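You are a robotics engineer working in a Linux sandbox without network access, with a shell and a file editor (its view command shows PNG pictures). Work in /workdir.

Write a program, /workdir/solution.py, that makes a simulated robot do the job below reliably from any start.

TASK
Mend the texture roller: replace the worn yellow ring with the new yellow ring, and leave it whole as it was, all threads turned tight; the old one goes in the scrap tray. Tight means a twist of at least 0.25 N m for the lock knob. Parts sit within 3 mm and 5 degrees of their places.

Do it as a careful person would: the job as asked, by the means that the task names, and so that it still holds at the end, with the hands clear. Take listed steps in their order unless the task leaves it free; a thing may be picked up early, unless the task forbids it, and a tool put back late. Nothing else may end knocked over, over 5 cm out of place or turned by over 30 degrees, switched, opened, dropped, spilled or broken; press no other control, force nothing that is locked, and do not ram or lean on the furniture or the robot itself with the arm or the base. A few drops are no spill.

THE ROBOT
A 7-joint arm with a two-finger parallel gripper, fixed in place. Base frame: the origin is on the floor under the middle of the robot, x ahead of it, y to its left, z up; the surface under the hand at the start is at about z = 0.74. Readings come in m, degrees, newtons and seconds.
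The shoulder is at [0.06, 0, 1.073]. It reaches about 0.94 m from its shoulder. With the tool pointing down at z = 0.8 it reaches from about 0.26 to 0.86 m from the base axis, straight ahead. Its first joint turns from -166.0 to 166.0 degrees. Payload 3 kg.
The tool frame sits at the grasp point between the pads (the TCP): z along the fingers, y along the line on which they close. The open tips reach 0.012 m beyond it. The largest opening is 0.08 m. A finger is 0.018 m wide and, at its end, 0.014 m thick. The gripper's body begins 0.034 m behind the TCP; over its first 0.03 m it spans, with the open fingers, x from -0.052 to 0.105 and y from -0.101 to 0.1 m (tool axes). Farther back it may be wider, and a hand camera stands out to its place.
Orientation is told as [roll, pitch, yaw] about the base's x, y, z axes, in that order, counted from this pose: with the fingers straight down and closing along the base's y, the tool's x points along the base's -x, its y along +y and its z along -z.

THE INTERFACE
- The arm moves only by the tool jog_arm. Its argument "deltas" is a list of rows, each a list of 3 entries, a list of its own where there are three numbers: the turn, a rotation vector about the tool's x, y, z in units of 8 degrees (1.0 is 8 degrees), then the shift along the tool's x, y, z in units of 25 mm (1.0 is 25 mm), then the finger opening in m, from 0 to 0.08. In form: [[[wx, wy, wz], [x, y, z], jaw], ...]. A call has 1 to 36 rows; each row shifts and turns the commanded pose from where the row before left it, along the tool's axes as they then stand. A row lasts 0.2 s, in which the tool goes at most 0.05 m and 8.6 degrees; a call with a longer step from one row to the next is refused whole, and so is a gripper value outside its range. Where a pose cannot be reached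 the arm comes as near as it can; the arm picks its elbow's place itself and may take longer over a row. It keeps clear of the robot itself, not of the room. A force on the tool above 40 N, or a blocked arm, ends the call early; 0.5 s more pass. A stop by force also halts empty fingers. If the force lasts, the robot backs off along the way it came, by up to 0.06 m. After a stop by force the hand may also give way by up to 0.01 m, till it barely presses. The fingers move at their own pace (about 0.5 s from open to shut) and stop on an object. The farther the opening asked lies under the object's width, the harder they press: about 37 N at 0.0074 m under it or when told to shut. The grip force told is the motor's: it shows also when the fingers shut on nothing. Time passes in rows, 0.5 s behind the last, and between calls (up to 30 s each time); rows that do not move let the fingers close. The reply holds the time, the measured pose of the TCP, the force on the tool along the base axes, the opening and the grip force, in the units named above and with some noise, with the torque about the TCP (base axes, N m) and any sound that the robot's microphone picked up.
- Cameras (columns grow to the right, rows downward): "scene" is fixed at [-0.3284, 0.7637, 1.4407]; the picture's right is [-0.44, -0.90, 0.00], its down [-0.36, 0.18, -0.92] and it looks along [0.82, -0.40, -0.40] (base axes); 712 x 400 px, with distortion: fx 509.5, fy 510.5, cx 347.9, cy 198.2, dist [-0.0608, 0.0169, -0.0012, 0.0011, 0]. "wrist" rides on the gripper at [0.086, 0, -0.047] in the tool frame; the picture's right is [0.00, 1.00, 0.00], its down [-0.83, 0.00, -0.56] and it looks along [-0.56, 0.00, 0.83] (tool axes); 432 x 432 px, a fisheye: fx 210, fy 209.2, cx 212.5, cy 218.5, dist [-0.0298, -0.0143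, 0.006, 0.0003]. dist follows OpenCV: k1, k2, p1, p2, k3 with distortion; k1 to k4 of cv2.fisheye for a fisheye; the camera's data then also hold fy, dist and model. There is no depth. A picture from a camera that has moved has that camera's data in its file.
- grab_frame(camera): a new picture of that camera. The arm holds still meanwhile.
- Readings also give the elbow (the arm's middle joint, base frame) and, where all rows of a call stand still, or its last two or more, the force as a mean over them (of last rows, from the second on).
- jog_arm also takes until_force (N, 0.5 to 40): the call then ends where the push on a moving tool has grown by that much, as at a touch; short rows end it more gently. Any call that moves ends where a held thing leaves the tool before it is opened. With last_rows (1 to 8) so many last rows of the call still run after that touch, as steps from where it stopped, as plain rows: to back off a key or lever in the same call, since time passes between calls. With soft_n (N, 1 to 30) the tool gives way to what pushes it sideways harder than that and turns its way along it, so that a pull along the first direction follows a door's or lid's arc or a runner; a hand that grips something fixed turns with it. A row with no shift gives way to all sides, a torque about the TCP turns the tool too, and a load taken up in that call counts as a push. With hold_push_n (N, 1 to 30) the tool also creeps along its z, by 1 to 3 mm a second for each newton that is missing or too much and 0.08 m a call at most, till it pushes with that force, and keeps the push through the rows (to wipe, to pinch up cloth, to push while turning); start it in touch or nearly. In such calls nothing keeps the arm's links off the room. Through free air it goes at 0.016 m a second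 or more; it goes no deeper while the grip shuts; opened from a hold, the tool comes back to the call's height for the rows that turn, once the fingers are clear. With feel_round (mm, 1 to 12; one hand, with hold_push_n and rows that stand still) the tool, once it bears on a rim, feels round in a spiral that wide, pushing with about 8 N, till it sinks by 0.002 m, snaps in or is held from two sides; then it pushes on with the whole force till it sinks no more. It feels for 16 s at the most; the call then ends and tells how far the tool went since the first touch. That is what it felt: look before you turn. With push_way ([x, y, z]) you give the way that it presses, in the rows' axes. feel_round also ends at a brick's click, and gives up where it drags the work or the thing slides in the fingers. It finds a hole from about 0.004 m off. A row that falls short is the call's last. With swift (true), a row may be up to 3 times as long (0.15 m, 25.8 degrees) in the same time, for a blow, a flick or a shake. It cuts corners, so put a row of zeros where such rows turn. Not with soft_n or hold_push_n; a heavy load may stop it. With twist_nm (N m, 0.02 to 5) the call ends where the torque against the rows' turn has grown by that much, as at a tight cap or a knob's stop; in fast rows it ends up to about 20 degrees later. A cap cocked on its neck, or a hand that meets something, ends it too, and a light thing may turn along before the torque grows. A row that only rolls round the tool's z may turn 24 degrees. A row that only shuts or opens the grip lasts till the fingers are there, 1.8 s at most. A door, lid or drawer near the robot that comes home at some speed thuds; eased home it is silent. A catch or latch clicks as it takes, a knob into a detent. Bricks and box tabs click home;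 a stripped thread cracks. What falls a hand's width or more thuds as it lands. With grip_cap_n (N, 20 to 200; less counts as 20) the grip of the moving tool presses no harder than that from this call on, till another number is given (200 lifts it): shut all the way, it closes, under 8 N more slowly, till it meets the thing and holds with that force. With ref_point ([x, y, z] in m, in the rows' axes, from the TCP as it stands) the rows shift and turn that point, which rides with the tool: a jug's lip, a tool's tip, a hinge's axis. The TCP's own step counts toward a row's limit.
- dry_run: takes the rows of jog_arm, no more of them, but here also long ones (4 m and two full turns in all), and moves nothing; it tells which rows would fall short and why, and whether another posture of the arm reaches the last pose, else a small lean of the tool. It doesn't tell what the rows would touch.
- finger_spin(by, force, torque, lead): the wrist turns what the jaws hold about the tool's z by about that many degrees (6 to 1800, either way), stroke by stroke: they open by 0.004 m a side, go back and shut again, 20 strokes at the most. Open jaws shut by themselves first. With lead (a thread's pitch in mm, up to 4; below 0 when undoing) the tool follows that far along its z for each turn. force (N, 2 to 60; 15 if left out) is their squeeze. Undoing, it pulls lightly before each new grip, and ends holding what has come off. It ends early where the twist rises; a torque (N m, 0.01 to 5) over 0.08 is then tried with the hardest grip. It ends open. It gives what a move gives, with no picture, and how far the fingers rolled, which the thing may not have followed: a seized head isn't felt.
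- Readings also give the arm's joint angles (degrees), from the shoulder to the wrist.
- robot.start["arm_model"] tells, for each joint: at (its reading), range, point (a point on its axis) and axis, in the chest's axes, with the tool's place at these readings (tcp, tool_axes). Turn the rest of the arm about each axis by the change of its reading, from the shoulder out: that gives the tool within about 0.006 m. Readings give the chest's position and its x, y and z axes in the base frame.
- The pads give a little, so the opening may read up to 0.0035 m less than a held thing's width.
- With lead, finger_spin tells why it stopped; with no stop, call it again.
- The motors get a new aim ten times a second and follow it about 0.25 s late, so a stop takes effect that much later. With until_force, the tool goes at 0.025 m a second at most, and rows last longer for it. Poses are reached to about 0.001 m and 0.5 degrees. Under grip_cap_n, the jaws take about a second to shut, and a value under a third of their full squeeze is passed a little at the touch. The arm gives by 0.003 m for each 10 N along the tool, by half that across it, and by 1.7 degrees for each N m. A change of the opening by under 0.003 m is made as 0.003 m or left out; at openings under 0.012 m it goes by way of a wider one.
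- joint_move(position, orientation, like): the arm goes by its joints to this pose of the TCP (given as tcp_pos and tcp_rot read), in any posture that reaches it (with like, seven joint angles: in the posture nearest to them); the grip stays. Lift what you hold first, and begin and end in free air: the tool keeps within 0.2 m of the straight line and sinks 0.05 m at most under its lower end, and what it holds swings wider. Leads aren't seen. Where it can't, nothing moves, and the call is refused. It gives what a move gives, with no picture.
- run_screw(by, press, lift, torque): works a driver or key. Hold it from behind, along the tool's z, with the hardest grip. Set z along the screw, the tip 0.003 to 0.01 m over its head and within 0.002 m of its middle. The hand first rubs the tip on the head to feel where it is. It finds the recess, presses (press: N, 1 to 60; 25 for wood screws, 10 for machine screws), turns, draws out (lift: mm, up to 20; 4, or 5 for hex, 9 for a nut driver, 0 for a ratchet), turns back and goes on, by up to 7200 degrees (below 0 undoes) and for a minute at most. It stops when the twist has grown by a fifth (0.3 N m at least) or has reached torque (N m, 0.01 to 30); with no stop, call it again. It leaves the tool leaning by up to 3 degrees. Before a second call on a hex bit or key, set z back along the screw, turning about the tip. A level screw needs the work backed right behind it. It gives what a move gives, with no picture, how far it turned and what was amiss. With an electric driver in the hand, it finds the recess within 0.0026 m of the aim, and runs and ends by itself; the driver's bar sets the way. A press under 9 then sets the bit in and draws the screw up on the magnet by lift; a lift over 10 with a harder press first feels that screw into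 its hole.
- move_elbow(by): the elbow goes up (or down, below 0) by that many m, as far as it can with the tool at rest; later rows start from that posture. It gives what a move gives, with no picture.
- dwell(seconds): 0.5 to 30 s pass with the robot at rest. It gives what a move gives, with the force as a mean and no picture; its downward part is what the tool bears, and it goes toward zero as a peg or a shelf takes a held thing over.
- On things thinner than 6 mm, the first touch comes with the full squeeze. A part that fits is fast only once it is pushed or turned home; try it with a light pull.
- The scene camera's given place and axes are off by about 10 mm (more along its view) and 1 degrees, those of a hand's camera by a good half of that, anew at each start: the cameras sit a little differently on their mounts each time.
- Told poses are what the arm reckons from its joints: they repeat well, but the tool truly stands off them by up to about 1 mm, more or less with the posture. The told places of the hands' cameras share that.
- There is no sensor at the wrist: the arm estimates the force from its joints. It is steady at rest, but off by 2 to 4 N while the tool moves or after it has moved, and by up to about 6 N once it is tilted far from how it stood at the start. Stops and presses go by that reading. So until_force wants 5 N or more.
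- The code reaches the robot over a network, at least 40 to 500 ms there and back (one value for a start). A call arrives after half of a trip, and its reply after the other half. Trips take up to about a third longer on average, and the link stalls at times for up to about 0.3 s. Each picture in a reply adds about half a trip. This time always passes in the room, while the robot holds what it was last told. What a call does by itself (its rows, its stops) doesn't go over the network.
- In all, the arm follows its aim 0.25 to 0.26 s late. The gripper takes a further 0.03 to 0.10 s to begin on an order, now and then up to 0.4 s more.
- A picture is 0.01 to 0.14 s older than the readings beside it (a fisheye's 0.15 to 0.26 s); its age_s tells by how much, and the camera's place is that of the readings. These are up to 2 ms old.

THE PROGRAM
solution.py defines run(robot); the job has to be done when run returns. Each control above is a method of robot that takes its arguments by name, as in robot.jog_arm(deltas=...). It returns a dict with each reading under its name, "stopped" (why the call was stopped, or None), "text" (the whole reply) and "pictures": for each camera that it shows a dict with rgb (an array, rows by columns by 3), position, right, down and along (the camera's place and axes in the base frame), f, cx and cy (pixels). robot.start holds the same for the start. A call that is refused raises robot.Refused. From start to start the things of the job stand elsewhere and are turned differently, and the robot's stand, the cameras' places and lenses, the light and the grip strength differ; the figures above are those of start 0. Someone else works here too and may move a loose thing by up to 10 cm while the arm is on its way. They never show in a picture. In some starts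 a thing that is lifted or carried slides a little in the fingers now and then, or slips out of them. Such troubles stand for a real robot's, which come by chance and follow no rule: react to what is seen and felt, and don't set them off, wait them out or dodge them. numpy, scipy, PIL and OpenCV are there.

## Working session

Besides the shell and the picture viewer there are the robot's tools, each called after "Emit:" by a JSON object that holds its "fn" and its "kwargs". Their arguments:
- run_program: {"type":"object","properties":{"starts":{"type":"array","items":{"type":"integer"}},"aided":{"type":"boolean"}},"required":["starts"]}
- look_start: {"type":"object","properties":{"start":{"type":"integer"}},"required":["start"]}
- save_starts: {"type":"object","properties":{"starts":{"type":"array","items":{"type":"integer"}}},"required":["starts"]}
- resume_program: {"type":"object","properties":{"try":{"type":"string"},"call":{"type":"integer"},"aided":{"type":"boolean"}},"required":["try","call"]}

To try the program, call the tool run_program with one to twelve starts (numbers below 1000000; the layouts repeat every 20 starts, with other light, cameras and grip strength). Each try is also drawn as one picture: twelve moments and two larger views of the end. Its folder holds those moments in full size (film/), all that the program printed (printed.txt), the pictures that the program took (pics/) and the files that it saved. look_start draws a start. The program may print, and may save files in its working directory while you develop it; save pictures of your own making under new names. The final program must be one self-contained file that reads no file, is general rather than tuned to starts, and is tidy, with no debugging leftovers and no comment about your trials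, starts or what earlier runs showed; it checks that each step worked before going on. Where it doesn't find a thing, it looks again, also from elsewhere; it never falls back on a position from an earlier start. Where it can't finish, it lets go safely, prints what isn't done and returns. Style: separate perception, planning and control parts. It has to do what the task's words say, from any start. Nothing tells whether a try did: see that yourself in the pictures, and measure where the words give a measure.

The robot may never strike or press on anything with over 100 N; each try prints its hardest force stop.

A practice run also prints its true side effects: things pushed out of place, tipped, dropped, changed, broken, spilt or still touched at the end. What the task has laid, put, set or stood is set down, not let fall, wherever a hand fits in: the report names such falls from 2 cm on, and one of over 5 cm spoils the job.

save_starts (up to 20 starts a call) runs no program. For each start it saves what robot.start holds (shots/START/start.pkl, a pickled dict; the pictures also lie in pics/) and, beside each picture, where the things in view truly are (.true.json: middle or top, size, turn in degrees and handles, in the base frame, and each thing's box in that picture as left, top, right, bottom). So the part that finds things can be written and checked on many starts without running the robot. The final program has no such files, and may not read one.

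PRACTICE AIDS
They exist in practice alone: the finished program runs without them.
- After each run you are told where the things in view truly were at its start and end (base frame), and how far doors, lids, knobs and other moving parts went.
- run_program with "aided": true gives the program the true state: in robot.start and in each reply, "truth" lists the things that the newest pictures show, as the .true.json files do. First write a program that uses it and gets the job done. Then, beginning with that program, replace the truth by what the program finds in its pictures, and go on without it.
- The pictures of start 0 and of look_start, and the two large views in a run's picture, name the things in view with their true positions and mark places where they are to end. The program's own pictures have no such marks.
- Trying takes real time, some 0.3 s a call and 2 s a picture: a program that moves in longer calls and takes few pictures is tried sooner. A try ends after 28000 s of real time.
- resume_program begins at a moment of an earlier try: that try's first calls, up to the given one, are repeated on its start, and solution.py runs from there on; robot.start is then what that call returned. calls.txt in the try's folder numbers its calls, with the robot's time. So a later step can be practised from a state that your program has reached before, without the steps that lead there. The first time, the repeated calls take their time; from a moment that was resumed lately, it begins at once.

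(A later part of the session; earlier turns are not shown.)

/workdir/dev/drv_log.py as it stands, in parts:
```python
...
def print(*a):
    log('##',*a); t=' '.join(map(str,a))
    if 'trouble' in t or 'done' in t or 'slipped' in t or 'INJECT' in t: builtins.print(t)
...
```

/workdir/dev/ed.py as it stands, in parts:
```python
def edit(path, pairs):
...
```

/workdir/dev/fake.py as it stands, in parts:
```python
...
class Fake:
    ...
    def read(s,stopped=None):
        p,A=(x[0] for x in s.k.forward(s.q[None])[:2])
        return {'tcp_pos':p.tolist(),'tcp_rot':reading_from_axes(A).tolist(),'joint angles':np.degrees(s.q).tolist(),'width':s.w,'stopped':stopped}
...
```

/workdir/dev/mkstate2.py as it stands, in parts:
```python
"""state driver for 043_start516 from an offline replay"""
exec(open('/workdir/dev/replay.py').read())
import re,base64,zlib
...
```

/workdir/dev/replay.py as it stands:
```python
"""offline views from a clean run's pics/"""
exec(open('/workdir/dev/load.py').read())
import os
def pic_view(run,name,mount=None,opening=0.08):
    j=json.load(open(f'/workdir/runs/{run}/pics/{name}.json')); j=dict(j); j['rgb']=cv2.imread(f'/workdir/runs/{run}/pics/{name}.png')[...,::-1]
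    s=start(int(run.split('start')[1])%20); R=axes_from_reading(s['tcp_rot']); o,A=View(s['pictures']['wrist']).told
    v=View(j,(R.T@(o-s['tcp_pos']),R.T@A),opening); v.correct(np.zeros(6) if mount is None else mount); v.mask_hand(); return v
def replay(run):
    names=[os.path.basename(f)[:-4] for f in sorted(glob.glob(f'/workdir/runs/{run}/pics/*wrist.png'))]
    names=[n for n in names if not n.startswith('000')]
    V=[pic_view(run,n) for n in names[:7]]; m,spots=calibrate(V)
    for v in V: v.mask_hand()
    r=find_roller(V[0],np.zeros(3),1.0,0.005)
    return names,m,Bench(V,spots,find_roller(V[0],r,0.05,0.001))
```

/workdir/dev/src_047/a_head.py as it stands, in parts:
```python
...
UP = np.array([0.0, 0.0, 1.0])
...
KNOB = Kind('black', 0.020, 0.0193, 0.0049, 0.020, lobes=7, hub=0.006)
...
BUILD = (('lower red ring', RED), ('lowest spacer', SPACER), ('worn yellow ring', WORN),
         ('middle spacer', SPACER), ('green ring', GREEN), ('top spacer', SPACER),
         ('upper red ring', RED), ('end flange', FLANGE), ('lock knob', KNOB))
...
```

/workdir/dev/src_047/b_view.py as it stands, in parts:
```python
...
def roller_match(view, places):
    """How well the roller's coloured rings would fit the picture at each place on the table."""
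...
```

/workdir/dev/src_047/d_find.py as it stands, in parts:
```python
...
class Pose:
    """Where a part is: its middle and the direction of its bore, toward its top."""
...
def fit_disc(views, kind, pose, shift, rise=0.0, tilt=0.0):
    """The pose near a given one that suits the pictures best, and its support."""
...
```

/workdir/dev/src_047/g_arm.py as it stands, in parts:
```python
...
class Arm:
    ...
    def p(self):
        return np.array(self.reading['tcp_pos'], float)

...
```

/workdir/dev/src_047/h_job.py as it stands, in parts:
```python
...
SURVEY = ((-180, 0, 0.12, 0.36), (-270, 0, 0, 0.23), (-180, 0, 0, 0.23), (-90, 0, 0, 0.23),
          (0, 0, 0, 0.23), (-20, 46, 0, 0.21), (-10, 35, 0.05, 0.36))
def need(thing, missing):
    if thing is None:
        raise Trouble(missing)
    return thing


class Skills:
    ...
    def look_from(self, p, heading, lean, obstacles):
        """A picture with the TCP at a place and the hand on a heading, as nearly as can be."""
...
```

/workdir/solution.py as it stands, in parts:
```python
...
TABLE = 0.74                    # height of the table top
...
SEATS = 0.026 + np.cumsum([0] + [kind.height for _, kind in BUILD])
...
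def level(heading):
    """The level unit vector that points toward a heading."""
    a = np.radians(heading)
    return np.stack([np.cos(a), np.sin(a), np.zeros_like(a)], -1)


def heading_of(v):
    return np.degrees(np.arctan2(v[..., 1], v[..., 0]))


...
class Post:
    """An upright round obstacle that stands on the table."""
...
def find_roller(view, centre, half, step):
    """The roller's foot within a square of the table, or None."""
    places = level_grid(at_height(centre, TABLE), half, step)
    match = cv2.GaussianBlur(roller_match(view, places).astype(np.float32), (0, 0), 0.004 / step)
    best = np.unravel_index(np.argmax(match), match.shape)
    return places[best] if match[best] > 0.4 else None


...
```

View /tmp/k524.png

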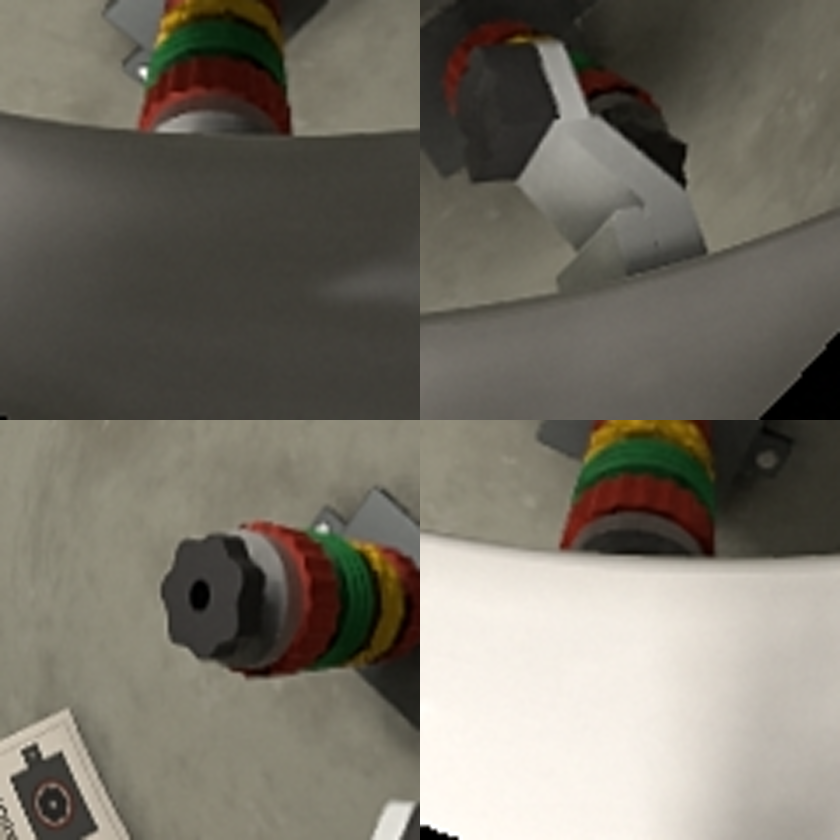

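```bash
cd /workdir; grep -n "def round_roller" -A22 solution.py; grep -n "def looks_down" -A40 solution.py; grep -n "round_roller\|looks_down\|def look\b\|def look(" solution.py; sed -n 2006,2077p solution.py
```

```text
1692:    def round_roller(self, *offsets):
1693-        """Places at given distances from the roller and turns from its bearing."""
1694-        bearing = heading_of(self.bench.axis - self.arm.kinematics.shoulder)
1695-        return [self.bench.axis + far * level(bearing + turn) for far, turn in offsets]
1696-
1697-    def scan(self, place):
1698-        """Pictures from over a place, then from all over the table."""
1699-        return self.looks_down([place] + self.round_roller(
1700-            (0.2, 180), (0.2, -70), (0.2, 70), (0.5, 100), (0.5, -100)), 0.37)
1701-
1702-    def search(self, part):
1703-        """Find a part whose place is not known, however it lies."""
1704-        bench, tried = self.bench, []
1705-        for view in self.scan(part.trace):
1706-            bench.refresh(view)
1707-            for guess in (pose for anyhow in (False, True)
1708-                          for pose in bench.spot_part(view, part, view.origin, 0.35, anyhow)[:3]):
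1709-                if len(tried) > 8 or any(apart(guess.centre, place) < 0.015 for place in tried):
1710-                    continue
1711-                tried.append(guess.centre)
1712-                away = heading_of(guess.centre - bench.axis)
1713-                sides = guess.centre + 0.06 * level(away + np.array([-100, 0, 100]))
1714-                views = list(self.looks_down(sides, max(guess.centre[2] - TABLE + 0.16, 0.19)))
1646:    def looks_down(self, places, height):
1647-        """Pictures from a height over some places, or from as near as is free and within reach."""
1648-        arm, shoulder = self.arm, self.arm.kinematics.shoulder
1649-        camera = arm.camera_on_tool[0]
1650-        for place in places:
1651-            out = (place - shoulder) * [1, 1, 0]
1652-            eye = at_height(shoulder + unit(out) * np.clip(np.linalg.norm(out), 0.4, 0.85),
1653-                            TABLE + height)
1654-            goal = first(self.planner.reach(
1655-                arm.joints, combine(hand_heading(arm.axes) + HEADINGS, [STRAIGHT_DOWN], [0, 0.12]),
1656-                lambda rows: eye + rows[:, 2:] * UP - hand_axes(*rows.T[:2]) @ camera,
1657-                lambda rows: 8 * rows[:, 2], self.bench.obstacles(), 0.08))
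1658-            if goal is not None:
1659-                self.travel(goal, goal.p)
1660-                yield arm.picture()
1661-
1662-    def glimpses(self):
1663-        """The start's pictures, then new ones from round the robot."""
1664-        for camera in ('wrist', 'scene'):
1665-            yield self.arm.view_of(self.arm.robot.start, camera)
1666-        for bearing in (0, 55, 110, -55, -110):
1667-            yield self.look_from(0.42 * level(bearing) + (TABLE + 0.42) * UP, bearing - 180, 0, [])
1668-            yield self.arm.picture('scene')
1669-
1670-    def survey(self):
1671-        """Find the roller, look at it from all round, and learn the camera and the bench."""
1672-        arm, missing = self.arm, 'the roller is not found'
1673-        arm.camera_error = np.zeros(6)
1674-        for posture in self.planner.clear_of_mast(arm.joints):
1675-            arm.swing_to(posture)
1676-        sightings = (find_roller(view, np.zeros(3), 1.0, 0.005) for view in self.glimpses())
1677-        roller = need(next((place for place in sightings if place is not None), None), missing)
1678-        views = []
1679-        for turn, lean, back, height in SURVEY:
1680-            bearing = heading_of(roller - arm.kinematics.shoulder)
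1681-            views.append(self.look_from(
1682-                roller - back * level(bearing) + height * UP, bearing + turn, lean,
1683-                [Post(roller, 0.04, TABLE + SEATS[-1] + 0.005)]))
1684-            if len(views) == 1:
1685-                roller = need(find_roller(views[0], roller, 0.2, 0.002), missing)
1686-        arm.camera_error, spots = calibrate(views)
1646:    def looks_down(self, places, height):
1692:    def round_roller(self, *offsets):
1699:        return self.looks_down([place] + self.round_roller(
1714:                views = list(self.looks_down(sides, max(guess.centre[2] - TABLE + 0.16, 0.19)))
1991:        views = list(self.looks_down(self.round_roller((0.17, 145), (0.17, 215)), 0.33))
1997:        for view in self.looks_down([bench.tray.centre], 0.3):
    def next_step(self):
        """A word on the step that comes next, and the step; None when the job is done."""
        bench = self.bench
        if bench is None:
            return 'look at the bench', self.survey
        if self.hold is not None:
            return f'lay the {self.hold.part.name} down', self.lay
        if bench.tray is None:
            return 'look for the scrap tray', self.search_tray
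        for part in bench.loose:
            if part.pose is None:
                return f'look for the {part.name}', partial(self.search, part)
        for part in bench.loose:
            if not bench.lies_well(part) and not (part is bench.worn and self.scrapped):
                return f'lay the {part.name} straight', partial(self.shift, part)
        if bench.stack != bench.wanted[:len(bench.stack)]:
            top = bench.stack[-1]
            return f'take off the {top.name}', self.unscrew if top.kind == KNOB else self.take_off
        if not self.scrapped:
            return 'put the worn yellow ring in the scrap tray', self.scrap
        if bench.stack != bench.wanted:
            part = bench.wanted[len(bench.stack)]
            return f'put on the {part.name}', self.start_knob if part.kind == KNOB else self.put_on
        if not self.tight:
            return 'turn the lock knob tight', self.tighten
        if not self.inspected:
            return 'look the work over', self.inspect
        return None

    def work(self):
        """Take the steps, each a few times at most; return the one that is left, or None."""
        failures = Counter()
        for _ in range(150):
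            word, step = self.next_step() or (None, None)
            if word is None or failures[word] > 4:
                break
            print(word)
            self.goal = None
            try:
                step()
            except Dropped:
                print(f'  the {self.hold.part.name} has slipped out of the fingers')
                self.lose(self.hold.part)
                self.hold = None
            except Trouble as trouble:
                print(f'  trouble: {trouble}')
                failures[word] += 1
                if self.goal is not None:
                    self.planner.shunned.append(self.goal.joints)
        return word

    def leave(self):
        """Set down what is still held, and lift the hand clear."""
        arm = self.arm
        if self.hold is not None:
            with suppress(Trouble):
                arm.feel(at_height(arm.aim[0], TABLE), 0.004)
            with suppress(Trouble):
                self.let_go()
        with suppress(Trouble):
            self.rise()
            arm.lift(arm.p[2] + 0.05)


def run(robot):
    """Do the job; whatever comes of it, end with the hand empty and clear."""
    job = Job(robot)
    try:
        left = job.work()
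    finally:
        job.leave()
    print('done' if left is None else f'not done: {left}, and the steps after that')
```

```bash
cd /workdir; cat src/h_job.py | sed -n 1,330p
```

```text
LOOK = 0.06                     # the hand takes its last look from this far over its goal
STRAIGHT_DOWN = 35.0            # leant this far, the hand camera looks straight down

# The round of looks over the roller: turn from its bearing, lean, way back and height.
SURVEY = ((-180, 0, 0.12, 0.36), (-270, 0, 0, 0.23), (-180, 0, 0, 0.23), (-90, 0, 0, 0.23),
          (0, 0, 0, 0.23), (-20, 46, 0, 0.21), (-10, 35, 0.05, 0.36))


def need(thing, missing):
    if thing is None:
        raise Trouble(missing)
    return thing


class Skills:
    """Getting about, looking, taking and setting down."""

    def __init__(self, robot):
        self.arm = Arm(robot)
        self.planner = Planner(self.arm.kinematics)
        self.bench = self.tactics = self.hold = self.goal = None

    # ---- getting about ------------------------------------------------------------------

    def rise(self):
        """Lift the hand straight up; fingers that are shut on nothing open first."""
        arm = self.arm
        if self.hold is None and arm.jaw < 0.02:
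            arm.set_jaw(0.065)
        if arm.p[2] < HOVER - 0.005:
            arm.lift(HOVER)

    def travel(self, goal, *places):
        """Bring the hand to the hover pose over a goal, and on by way of some places."""
        arm, self.goal = self.arm, goal
        self.rise()
        if self.hold is None:
            arm.jaw = goal.opening
        if not self.planner.leads_to(arm.joints, [(goal.hover, goal.axes)], goal, 0.3):
            here, there = need(self.planner.swing(arm.joints, goal), 'there is no free way')
            arm.go(arm.kinematics.pose(here))
            arm.swing_to(there)
        arm.go(*((p, goal.axes) for p in (goal.hover, *places)))

    def loosen(self):
        """Return how high the TCP has to rise before the held part can go sideways.

        A part on the spindle is first drawn up gently, till it is nearly off.
        """
        arm = self.arm
        lowest = self.hold.resting(TABLE * UP, arm.axes)[2]
        if apart(arm.p, self.bench.axis) > 0.03:
            return lowest + LOOK
        nearly = at_height(arm.aim[0], lowest + STUD_TOP - 0.005)
        if arm.p[2] < nearly[2] and all(arm.feel(nearly, 0.005, 15) for _ in range(4)):
            raise Trouble(f'the {self.hold.part.name} does not come off the spindle')
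        return lowest + STUD_TOP + 0.02

    def bring(self, spots, short, height):
        """Carry the held part, as low as can be, to a little short of one of some places.

        Returns that place and the goal at which the part rests on it.
        """
        arm, tried = self.arm, []
        start = at_height(arm.aim[0], max(self.loosen(), arm.p[2]))
        for spot in islice(spots, 6):
            goals = self.tactics.carry(arm.joints, self.hold, spot)
            for back, goal in product([short, short / 3] if short else [0], goals):
                end, self.goal = goal.p - back * level(goal.choice[0]) + height * UP, goal
                route = self.planner.low_route(arm.joints, start, end, goal, self.hold.balls)
                if route is not None:
                    arm.go(*route)
                    return spot, goal
                tried.append((spot, goal, end))
        spot, goal, end = need(first(tried), f'there is no place for the {self.hold.part.name}')
        self.travel(goal)
        rest = [(p, goal.axes) for p in (at_height(end, goal.hover[2]), end)]
        if self.planner.is_free(arm.kinematics.follow(arm.joints, *rest), goal.obstacles, 0.06):
            arm.go(*rest)
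        return spot, goal

    def check_way_down(self, p, goal, but=None):
        way = self.arm.kinematics.follow(self.arm.joints, (p, goal.axes))
        if not self.planner.is_free(way, self.bench.obstacles(but), goal.opening, least=0):
            raise Trouble('the way down is not free')

    # ---- looking ------------------------------------------------------------------------

    def look_from(self, p, heading, lean, obstacles):
        """A picture with the TCP at a place and the hand on a heading, as nearly as can be."""
        inward = level(heading_of(self.arm.kinematics.shoulder - p))
        goals = self.planner.reach(
            self.arm.joints, combine(heading + HEADINGS, [lean], [0, 0.02, 0.04]),
            lambda rows: p + rows[:, 2:] * inward,
            lambda rows: 0.03 * np.abs(rows[:, 0] - heading) + 40 * rows[:, 2], obstacles, 0.08)
        self.travel(need(first(goals), 'a place to look from is out of reach'))
        return self.arm.picture()

    def looks_down(self, places, height):
        """Pictures from a height over some places, or from as near as is free and within reach."""
        arm, shoulder = self.arm, self.arm.kinematics.shoulder
        camera = arm.camera_on_tool[0]
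        for place in places:
            out = (place - shoulder) * [1, 1, 0]
            eye = at_height(shoulder + unit(out) * np.clip(np.linalg.norm(out), 0.4, 0.85),
                            TABLE + height)
            goal = first(self.planner.reach(
                arm.joints, combine(hand_heading(arm.axes) + HEADINGS, [STRAIGHT_DOWN], [0, 0.12]),
                lambda rows: eye + rows[:, 2:] * UP - hand_axes(*rows.T[:2]) @ camera,
                lambda rows: 8 * rows[:, 2], self.bench.obstacles(), 0.08))
            if goal is not None:
                self.travel(goal, goal.p)
                yield arm.picture()

    def glimpses(self):
        """The start's pictures, then new ones from round the robot."""
        for camera in ('wrist', 'scene'):
            yield self.arm.view_of(self.arm.robot.start, camera)
        for bearing in (0, 55, 110, -55, -110):
            yield self.look_from(0.42 * level(bearing) + (TABLE + 0.42) * UP, bearing - 180, 0, [])
            yield self.arm.picture('scene')

    def survey(self):
        """Find the roller, look at it from all round, and learn the camera and the bench."""
        arm, missing = self.arm, 'the roller is not found'
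        arm.camera_error = np.zeros(6)
        for posture in self.planner.clear_of_mast(arm.joints):
            arm.swing_to(posture)
        sightings = (find_roller(view, np.zeros(3), 1.0, 0.005) for view in self.glimpses())
        roller = need(next((place for place in sightings if place is not None), None), missing)
        views = []
        for turn, lean, back, height in SURVEY:
            bearing = heading_of(roller - arm.kinematics.shoulder)
            views.append(self.look_from(
                roller - back * level(bearing) + height * UP, bearing + turn, lean,
                [Post(roller, 0.04, TABLE + SEATS[-1] + 0.005)]))
            if len(views) == 1:
                roller = need(find_roller(views[0], roller, 0.2, 0.002), missing)
        arm.camera_error, spots = calibrate(views)
        for view in views:
            view.mask_hand()
        self.bench = Bench(views, spots, need(find_roller(views[0], roller, 0.05, 0.001), missing))
        self.tactics = Tactics(self.planner, self.bench)

    def round_roller(self, *offsets):
        """Places at given distances from the roller and turns from its bearing."""
        bearing = heading_of(self.bench.axis - self.arm.kinematics.shoulder)
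        return [self.bench.axis + far * level(bearing + turn) for far, turn in offsets]

    def scan(self, place):
        """Pictures from over a place, then from all over the table."""
        return self.looks_down([place] + self.round_roller(
            (0.2, 180), (0.2, -70), (0.2, 70), (0.5, 100), (0.5, -100)), 0.37)

    def search(self, part):
        """Find a part whose place is not known, however it lies."""
        bench, tried = self.bench, []
        for view in self.scan(part.trace):
            bench.refresh(view)
            for guess in (pose for anyhow in (False, True)
                          for pose in bench.spot_part(view, part, view.origin, 0.35, anyhow)[:3]):
                if len(tried) > 8 or any(apart(guess.centre, place) < 0.015 for place in tried):
                    continue
                tried.append(guess.centre)
                away = heading_of(guess.centre - bench.axis)
                sides = guess.centre + 0.06 * level(away + np.array([-100, 0, 100]))
                views = list(self.looks_down(sides, max(guess.centre[2] - TABLE + 0.16, 0.19)))
                if len(views) > 1 and bench.pin_down(views, part, guess):
                    return
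        raise Trouble(f'the {part.name} is not found')

    def search_tray(self):
        for view in self.scan(self.arm.p):
            self.bench.tray = find_tray([view], view.origin, 0.4)
            if self.bench.tray is not None:
                return
        raise Trouble('the scrap tray is not found')

    def look_at_hold(self):
        """Take a picture and measure how the held part sits in the fingers."""
        view, hold = self.arm.picture(), self.hold
        kind, expected = hold.part.kind, hold.pose(*view.tool)
        sunk = Pose(expected.centre - 0.008 * UP, expected.axis)
        pose, support = best_of(fit_disc([view], kind, guess, 0.002, 0.003)
                                for guess in (expected, sunk))
        tilted, better = fit_disc([view], kind, pose, 0.002, 0.002, 0.12)
        if better > support + 0.05:
            pose, support = tilted, better
        if support > SURE:
            pose.centre = blend(expected.centre, pose.centre, view.origin)
            self.hold = Hold.of(hold.part, pose, *view.tool)
        return view

    # ---- taking and setting down --------------------------------------------------------

    def close_on(self, part, pose):
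        """Shut the fingers; return whether they hold the part across its middle."""
        arm = self.arm
        arm.set_jaw(0.0, grip_cap_n=40)
        hold = Hold.of(part, pose, arm.p, arm.axes)
        if -0.005 < arm.width - hold.width < 0.002:
            arm.held_width, self.hold = hold.width, hold
            self.bench.take_away(part)
        return self.hold is not None

    def lose(self, part):
        """Note that a part has to be looked for."""
        self.bench.take_away(part)
        self.bench.loose.append(part)
        part.trace = self.arm.p

    def grasp(self, part, pose, p, goal):
        """Come down round a part and close the fingers on it."""
        arm = self.arm
        if arm.feel(p, 0.004):
            if arm.p[2] > p[2] + 0.004:
                self.lose(part)
                raise Trouble(f'the hand met something over the {part.name}')
            p = at_height(p, arm.p[2] + 0.0015)
        for lift in (0, 0.002):
            arm.settle(p + lift * UP, goal.axes)
            if self.close_on(part, pose):
                return
            arm.set_jaw(goal.opening)
        self.lose(part)
        raise Trouble(f'the fingers did not close on the {part.name}')

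    def take(self, part, goal):
        """Grip a loose part; return False if it turns out to lie otherwise than thought."""
        bench, expected = self.bench, part.pose
        self.travel(goal, goal.p + LOOK * UP)
        view = self.arm.picture()
        if not (bench.confirm(view, part) or bench.find_flat(view, part, expected.centre, 0.15)):
            self.lose(part)
            raise Trouble(f'the {part.name} is not where it was')
        bench.refresh(view, part)
        moved = part.pose.centre - expected.centre
        if np.linalg.norm(moved[:2]) > 0.012 or part.pose.axis @ expected.axis < 0.98:
            return False
        self.check_way_down(goal.p + moved, goal, part)
        self.grasp(part, part.pose, goal.p + moved, goal)
        return True

    def let_go(self):
        kind, self.hold = self.hold.part.kind, None
        self.arm.set_jaw(opening_for(kind))

    def set_down(self, spot, goal):
        """Lower the held part until it rests on a place, and let go."""
        arm, part = self.arm, self.hold.part
        p = self.hold.resting(spot, goal.axes)
        if apart(arm.p, p) > 0.004:
            arm.slide(at_height(p, arm.aim[0][2]))
        self.check_way_down(at_height(p, max(p[2], goal.p[2])), goal)
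        rests = arm.feel(p + 0.004 * UP, 0.005) or arm.feel(p - 0.01 * UP, 0.001)
        if not rests or arm.p[2] > p[2] + 0.007:
            raise Trouble(f'the {part.name} did not come to rest at the expected height')
        pose = self.hold.pose(arm.p, arm.axes)
        self.let_go()
        self.lose(part)
        if pose.tilt < 20 or abs(pose.tilt - 90) < 15:
            axis = UP if pose.tilt < 20 else level(heading_of(pose.axis))
            part.pose = Pose(spot + part.kind.clearance(axis) * UP, axis)

    def lean_for(self, part):
        """The lean with which a part is brought to its place."""
        return 0.0 if part.kind in (KNOB, WORN) else LEAN

    def lay(self):
        """Lay the held part on a free spot of the table."""
        bench, part = self.bench, self.hold.part
        spots = self.tactics.spots(self.arm.joints, part, self.lean_for(part))
        spot, goal = self.bring(spots, 0, LOOK)
        bench.reserve(spot)
        bench.refresh(self.look_at_hold())
        if any(thing.distance(spot) < part.kind.radius + 0.02 for thing in bench.obstacles()):
            raise Trouble(f'the spot for the {part.name} is taken')
        self.set_down(spot, goal)

    def drag(self, part):
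        """Set the fingertips on a loose part and slide it to where it may be gripped."""
        arm, slide = self.arm, self.tactics.way_out(part)
        goal = self.tactics.press(arm.joints, part)
        self.lose(part)
        self.travel(need(goal, f'the {part.name} is out of reach'), goal.p + 0.03 * UP)
        if arm.feel(goal.p - 0.006 * UP, 0.002):
            arm.slide_pressed(slide)
        arm.lift(arm.p[2] + 0.04)

    def shift(self, part):
        """Take a loose part in any way and lay it where it is easy to take."""
        goal = self.tactics.any_grip(self.arm.joints, part)
        if goal is None:
            self.drag(part)
            raise Trouble(f'the fingers could not get round the {part.name}')
        if self.take(part, goal):
            self.lay()

    def fetch(self, part):
        """Take a loose part as its place needs it, or else lay it where that can be done.

        Returns whether the part is now in the hand.
        """
        goal = self.tactics.grip(self.arm.joints, part, part.pose, self.lean_for(part))
        if goal is not None and goal.cost > 2:
            other = self.tactics.any_grip(self.arm.joints, part)
            if other is not None and other.cost < goal.cost - 1.5:
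                goal = None
        if goal is not None:
            return self.take(part, goal)
        self.shift(part)
        return False


class Job(Skills):
    """Takes, over and over, the step that the state of the bench calls for."""

    def __init__(self, robot):
        super().__init__(robot)
        self.scrapped = self.tight = self.inspected = False

    def take_off(self):
        """Take the top part off the spindle and lay it on the table."""
        arm, bench, part = self.arm, self.bench, self.bench.stack[-1]
        pose = bench.seat(part.kind, len(bench.stack) - 1)
        goal = need(self.tactics.grip(arm.joints, part, pose, LEAN),
                    f'the {part.name} is out of reach')
        self.travel(goal)
```

```bash
cd /workdir; cat > /tmp/k2.py <<'EOF'
exec(open('/workdir/dev/replay.py').read())
import sys
from multiprocessing import Pool
def one(run):
    names,m,bench=replay(run)
    views=[pic_view(run,n,m) for n in names[:3]]
    out=run
    seat=bench.seat(KNOB,len(BUILD)-1)
    for vs in (views,views[1:]):
        pose,support=fit_disc(vs,KNOB,seat,0.001,0.003)
        out+=' | %.2f dz %5.1f'%(support,(pose.centre-seat.centre)[2]*1000)
    # as if the knob stood 4 mm / 8 mm too high
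    for dz in (0.004,0.008):
        s2=Pose(seat.centre-dz*UP,seat.axis)
        pose,support=fit_disc(views[1:],KNOB,s2,0.001,0.003)
        out+=' || %.2f dz %5.1f'%(support,(pose.centre-s2.centre)[2]*1000)
    out+='  match '+str([round(float(np.ravel(roller_match(v,bench.axis[None,None]))[0]),2) for v in views])
    return out
runs=[os.path.basename(r) for r in sorted(glob.glob('/workdir/runs/047_start*')+glob.glob('/workdir/runs/04[23]_start5*'))]
runs=[r for r in runs if len(glob.glob(f'/workdir/runs/{r}/pics/*wrist.png'))>20]
with Pool(6) as p:
    for o in p.imap(one,runs): print(o,flush=True)
EOF
nproc; OMP_NUM_THREADS=1 OPENBLAS_NUM_THREADS=1 timeout 570 python3 /tmp/k2.py
```

```text
2
042_start500 | 0.48 dz   0.3 | 0.48 dz   0.4 || 0.48 dz   4.4 || 0.48 dz   8.4  match [1.02, 0.91, 0.86]
042_start501 | 0.53 dz  -0.3 | 0.53 dz  -0.3 || 0.53 dz   3.7 || 0.53 dz   7.7  match [1.02, 0.95, 0.98]
042_start502 | 0.51 dz   0.2 | 0.50 dz   0.1 || 0.50 dz   4.1 || 0.50 dz   8.1  match [1.02, 0.94, 0.96]
042_start503 | 0.53 dz   1.1 | 0.56 dz   1.3 || 0.56 dz   5.3 || 0.56 dz   9.3  match [1.02, 0.88, 0.87]
042_start504 | 0.49 dz   0.3 | 0.50 dz   0.2 || 0.50 dz   4.2 || 0.50 dz   8.2  match [1.0, 0.94, 0.93]
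042_start505 | 0.48 dz  -0.2 | 0.46 dz  -0.3 || 0.46 dz   3.7 || 0.46 dz   7.7  match [1.02, 1.01, 0.92]
042_start506 | 0.50 dz   0.4 | 0.51 dz   0.5 || 0.51 dz   4.5 || 0.51 dz   8.5  match [1.02, 0.97, 0.89]
042_start507 | 0.51 dz   1.1 | 0.49 dz   1.2 || 0.49 dz   5.2 || 0.49 dz   9.2  match [0.99, 0.96, 0.91]
042_start508 | 0.50 dz   0.5 | 0.49 dz   0.6 || 0.49 dz   4.6 || 0.49 dz   8.6  match [1.02, 0.94, 0.94]
042_start509 | 0.53 dz   0.3 | 0.52 dz   0.5 || 0.52 dz   4.4 || 0.52 dz   8.5  match [1.02, 0.95, 0.92]
043_start510 | 0.52 dz  -0.1 | 0.51 dz  -0.1 || 0.51 dz   3.9 || 0.51 dz   7.9  match [1.02, 0.97, 0.93]
043_start511 | 0.50 dz   1.1 | 0.51 dz   1.0 || 0.51 dz   5.0 || 0.51 dz   9.0  match [1.02, 0.95, 0.98]
043_start512 | 0.49 dz   0.6 | 0.47 dz   0.6 || 0.47 dz   4.6 || 0.47 dz   8.6  match [1.02, 0.96, 0.91]
043_start513 | 0.45 dz   0.4 | 0.42 dz   0.4 || 0.42 dz   4.4 || 0.42 dz   8.4  match [1.02, 0.99, 0.92]
043_start514 | 0.50 dz   0.8 | 0.50 dz   0.9 || 0.50 dz   4.9 || 0.50 dz   8.9  match [1.02, 0.94, 0.85]
043_start515 | 0.53 dz  -0.9 | 0.54 dz  -0.9 || 0.54 dz   3.0 || 0.54 dz   7.0  match [1.02, 1.0, 1.02]
043_start517 | 0.49 dz   0.8 | 0.49 dz   0.7 || 0.48 dz   4.7 || 0.48 dz   8.7  match [1.02, 1.02, 0.96]
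043_start518 | 0.51 dz  -0.4 | 0.52 dz  -0.4 || 0.52 dz   3.6 || 0.52 dz   7.6  match [1.02, 0.94, 1.02]
043_start519 | 0.51 dz  -0.8 | 0.51 dz  -0.8 || 0.51 dz   3.3 || 0.51 dz   7.3  match [1.02, 1.01, 0.99]
047_start520 | 0.45 dz   0.4 | 0.47 dz   0.5 || 0.47 dz   4.5 || 0.47 dz   8.5  match [1.0, 0.89, 0.91]
047_start521 | 0.45 dz  -0.7 | 0.43 dz  -0.9 || 0.43 dz   3.1 || 0.43 dz   7.1  match [1.02, 1.01, 1.0]
047_start522 | 0.50 dz   0.1 | 0.49 dz   0.1 || 0.49 dz   4.1 || 0.49 dz   8.1  match [1.02, 0.98, 0.98]
047_start523 | 0.51 dz   0.4 | 0.52 dz   0.4 || 0.52 dz   4.4 || 0.52 dz   8.4  match [1.02, 0.86, 0.96]
047_start524 | 0.47 dz  -0.6 | 0.46 dz  -0.6 || 0.46 dz   3.4 || 0.46 dz   7.4  match [1.02, 0.95, 0.87]
047_start525 | 0.48 dz  -0.9 | 0.48 dz  -1.0 || 0.48 dz   3.0 || 0.48 dz   7.0  match [1.02, 0.99, 0.99]
047_start526 | 0.51 dz   0.2 | 0.50 dz   0.3 || 0.50 dz   4.3 || 0.50 dz   8.3  match [1.02, 0.95, 0.94]
047_start527 | 0.53 dz   0.4 | 0.53 dz   0.4 || 0.53 dz   4.4 || 0.53 dz   8.4  match [1.02, 0.96, 0.9]
047_start528 | 0.51 dz  -0.2 | 0.51 dz  -0.2 || 0.51 dz   3.8 || 0.51 dz   7.8  match [1.02, 0.95, 0.95]
047_start529 | 0.48 dz  -0.0 | 0.48 dz   0.0 || 0.48 dz   4.0 || 0.48 dz   8.0  match [1.02, 0.95, 0.92]
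```

```bash
cd /workdir; grep -n "self.axis\b" src/d_find.py | head -8; grep -n "def picture" -B14 -A10 src/g_arm.py; grep -n "^HOVER\|^TABLE" src/*.py; grep -n "^def find_roller" -A14 src/d_find.py
cat > /tmp/e1.py <<'EOF'
exec(open('/workdir/dev/ed.py').read())
edit('h_job.py',[
('''    def looks_down(self, places, height):
''','''    def look_at_roller(self, roller, turn, lean, back, height):
        """A picture in which the camera faces the roller."""
        bearing = heading_of(roller - self.arm.kinematics.shoulder)
        return self.look_from(roller - back * level(bearing) + height * UP, bearing + turn, lean,
                              [Post(roller, 0.04, TABLE + SEATS[-1] + 0.005)])

    def looks_down(self, places, height):
'''),
('''        views = []
        for turn, lean, back, height in SURVEY:
            bearing = heading_of(roller - arm.kinematics.shoulder)
            views.append(self.look_from(
                roller - back * level(bearing) + height * UP, bearing + turn, lean,
                [Post(roller, 0.04, TABLE + SEATS[-1] + 0.005)]))
            if len(views) == 1:
                roller = need(find_roller(views[0], roller, 0.2, 0.002), missing)
''','''        views = [self.look_at_roller(roller, *SURVEY[0])]
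        roller = need(find_roller(views[0], roller, 0.2, 0.002), missing)
        views += [self.look_at_roller(roller, *stand) for stand in SURVEY[1:]]
'''),
('''    def round_roller(self, *offsets):
        """Places at given distances from the roller and turns from its bearing."""
        bearing = heading_of(self.bench.axis - self.arm.kinematics.shoulder)
        return [self.bench.axis + far * level(bearing + turn) for far, turn in offsets]

    def scan(self, place):
        """Pictures from over a place, then from all over the table."""
        return self.looks_down([place] + self.round_roller(
            (0.2, 180), (0.2, -70), (0.2, 70), (0.5, 100), (0.5, -100)), 0.37)
''','''    def scan(self, place):
        """Pictures from over a place, then from all over the table."""
        bearing = heading_of(self.bench.axis - self.arm.kinematics.shoulder)
        round_roller = [self.bench.axis + far * level(bearing + turn) for far, turn in
                        ((0.2, 180), (0.2, -70), (0.2, 70), (0.5, 100), (0.5, -100))]
        return self.looks_down([place] + round_roller, 0.37)
'''),
('''        views = list(self.looks_down(self.round_roller((0.17, 145), (0.17, 215)), 0.33))
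''','''        views = [self.look_at_roller(bench.axis, *stand) for stand in SURVEY[:3]]
'''),
])
EOF
python3 /tmp/e1.py; dev/build.sh; diff <(cat dev/src_047/h_job.py) src/h_job.py; wc -l solution.py; python3 -m pyflakes solution.py 2>/dev/null | head; awk 'length>100' solution.py | wc -l
```

```text
16:        return np.degrees(np.arccos(np.clip(self.axis[2], -1, 1)))
288:        self.axis = at_height(knob.centre, TABLE)
289:        self.card = find_card(spots, self.axis)
290:        self.fixed = find_plate(views, self.axis) + ([] if self.card is None else [self.card])
291:        self.places, self.room = bare_table(views, self.axis, 0.4)
292:        self.tray = find_tray(views, self.axis, 0.5)
295:        self.new = Part('new yellow ring', YELLOW, trace=self.axis)
299:            if self.find_flat(view, self.new, self.axis, 0.4):
140-        return self.p[2] < before[2] + 0.003
141-
142-    def spin(self, turns, torque):
143-        """Screw what is between the fingers down or up; return why that stopped early, or ''."""
144-        self.held_width = 0.0
145-        stopped = self.call('finger_spin', by=360 * turns, lead=float(np.sign(turns)) * PITCH_MM,
146-                            force=25, torque=torque)
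147-        self.aim, self.jaw = (self.p, self.axes), min(self.width, 0.08)
148-        return stopped or ''
149-
150-    def set_jaw(self, opening, **options):
151-        self.jaw, self.held_width = opening, 0.0
152-        self.call('jog_arm', deltas=[[[0, 0, 0], [0, 0, 0], opening]], **options)
153-
154:    def picture(self, camera='wrist'):
155-        self.call('dwell', seconds=0.5)
156-        return self.view_of(self.robot.grab_frame(camera=camera), camera)
157-
158-    def view_of(self, reply, camera):
159-        """A camera's picture in a reply; the hand camera's with its mount corrected."""
160-        if camera != 'wrist':
161-            return View(reply['pictures'][camera])
162-        view = View(reply['pictures'][camera], self.camera_on_tool, self.width)
163-        view.correct(self.camera_error)
164-        view.mask_hand()
src/a_head.py:25:TABLE = 0.74                    # height of the table top
src/e_plan.py:159:HOVER = TABLE + 0.2             # a held part clears the whole roller at this height of the TCP
2075 solution.py
100a101,106
>     def look_at_roller(self, roller, turn, lean, back, height):
>         """A picture in which the camera faces the roller."""
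>         bearing = heading_of(roller - self.arm.kinematics.shoulder)
>         return self.look_from(roller - back * level(bearing) + height * UP, bearing + turn, lean,
>                               [Post(roller, 0.04, TABLE + SEATS[-1] + 0.005)])
> 
133,140c139,141
<         views = []
<         for turn, lean, back, height in SURVEY:
<             bearing = heading_of(roller - arm.kinematics.shoulder)
<             views.append(self.look_from(
<                 roller - back * level(bearing) + height * UP, bearing + turn, lean,
<                 [Post(roller, 0.04, TABLE + SEATS[-1] + 0.005)]))
<             if len(views) == 1:
<                 roller = need(find_roller(views[0], roller, 0.2, 0.002), missing)
---
>         views = [self.look_at_roller(roller, *SURVEY[0])]
>         roller = need(find_roller(views[0], roller, 0.2, 0.002), missing)
>         views += [self.look_at_roller(roller, *stand) for stand in SURVEY[1:]]
147,151d147
<     def round_roller(self, *offsets):
<         """Places at given distances from the roller and turns from its bearing."""
<         bearing = heading_of(self.bench.axis - self.arm.kinematics.shoulder)
<         return [self.bench.axis + far * level(bearing + turn) for far, turn in offsets]
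< 
154,155c150,153
<         return self.looks_down([place] + self.round_roller(
<             (0.2, 180), (0.2, -70), (0.2, 70), (0.5, 100), (0.5, -100)), 0.37)
---
>         bearing = heading_of(self.bench.axis - self.arm.kinematics.shoulder)
>         round_roller = [self.bench.axis + far * level(bearing + turn) for far, turn in
>                         ((0.2, 180), (0.2, -70), (0.2, 70), (0.5, 100), (0.5, -100))]
>         return self.looks_down([place] + round_roller, 0.37)
446c444
<         views = list(self.looks_down(self.round_roller((0.17, 145), (0.17, 215)), 0.33))
---
>         views = [self.look_at_roller(bench.axis, *stand) for stand in SURVEY[:3]]
2075 solution.py
0
```

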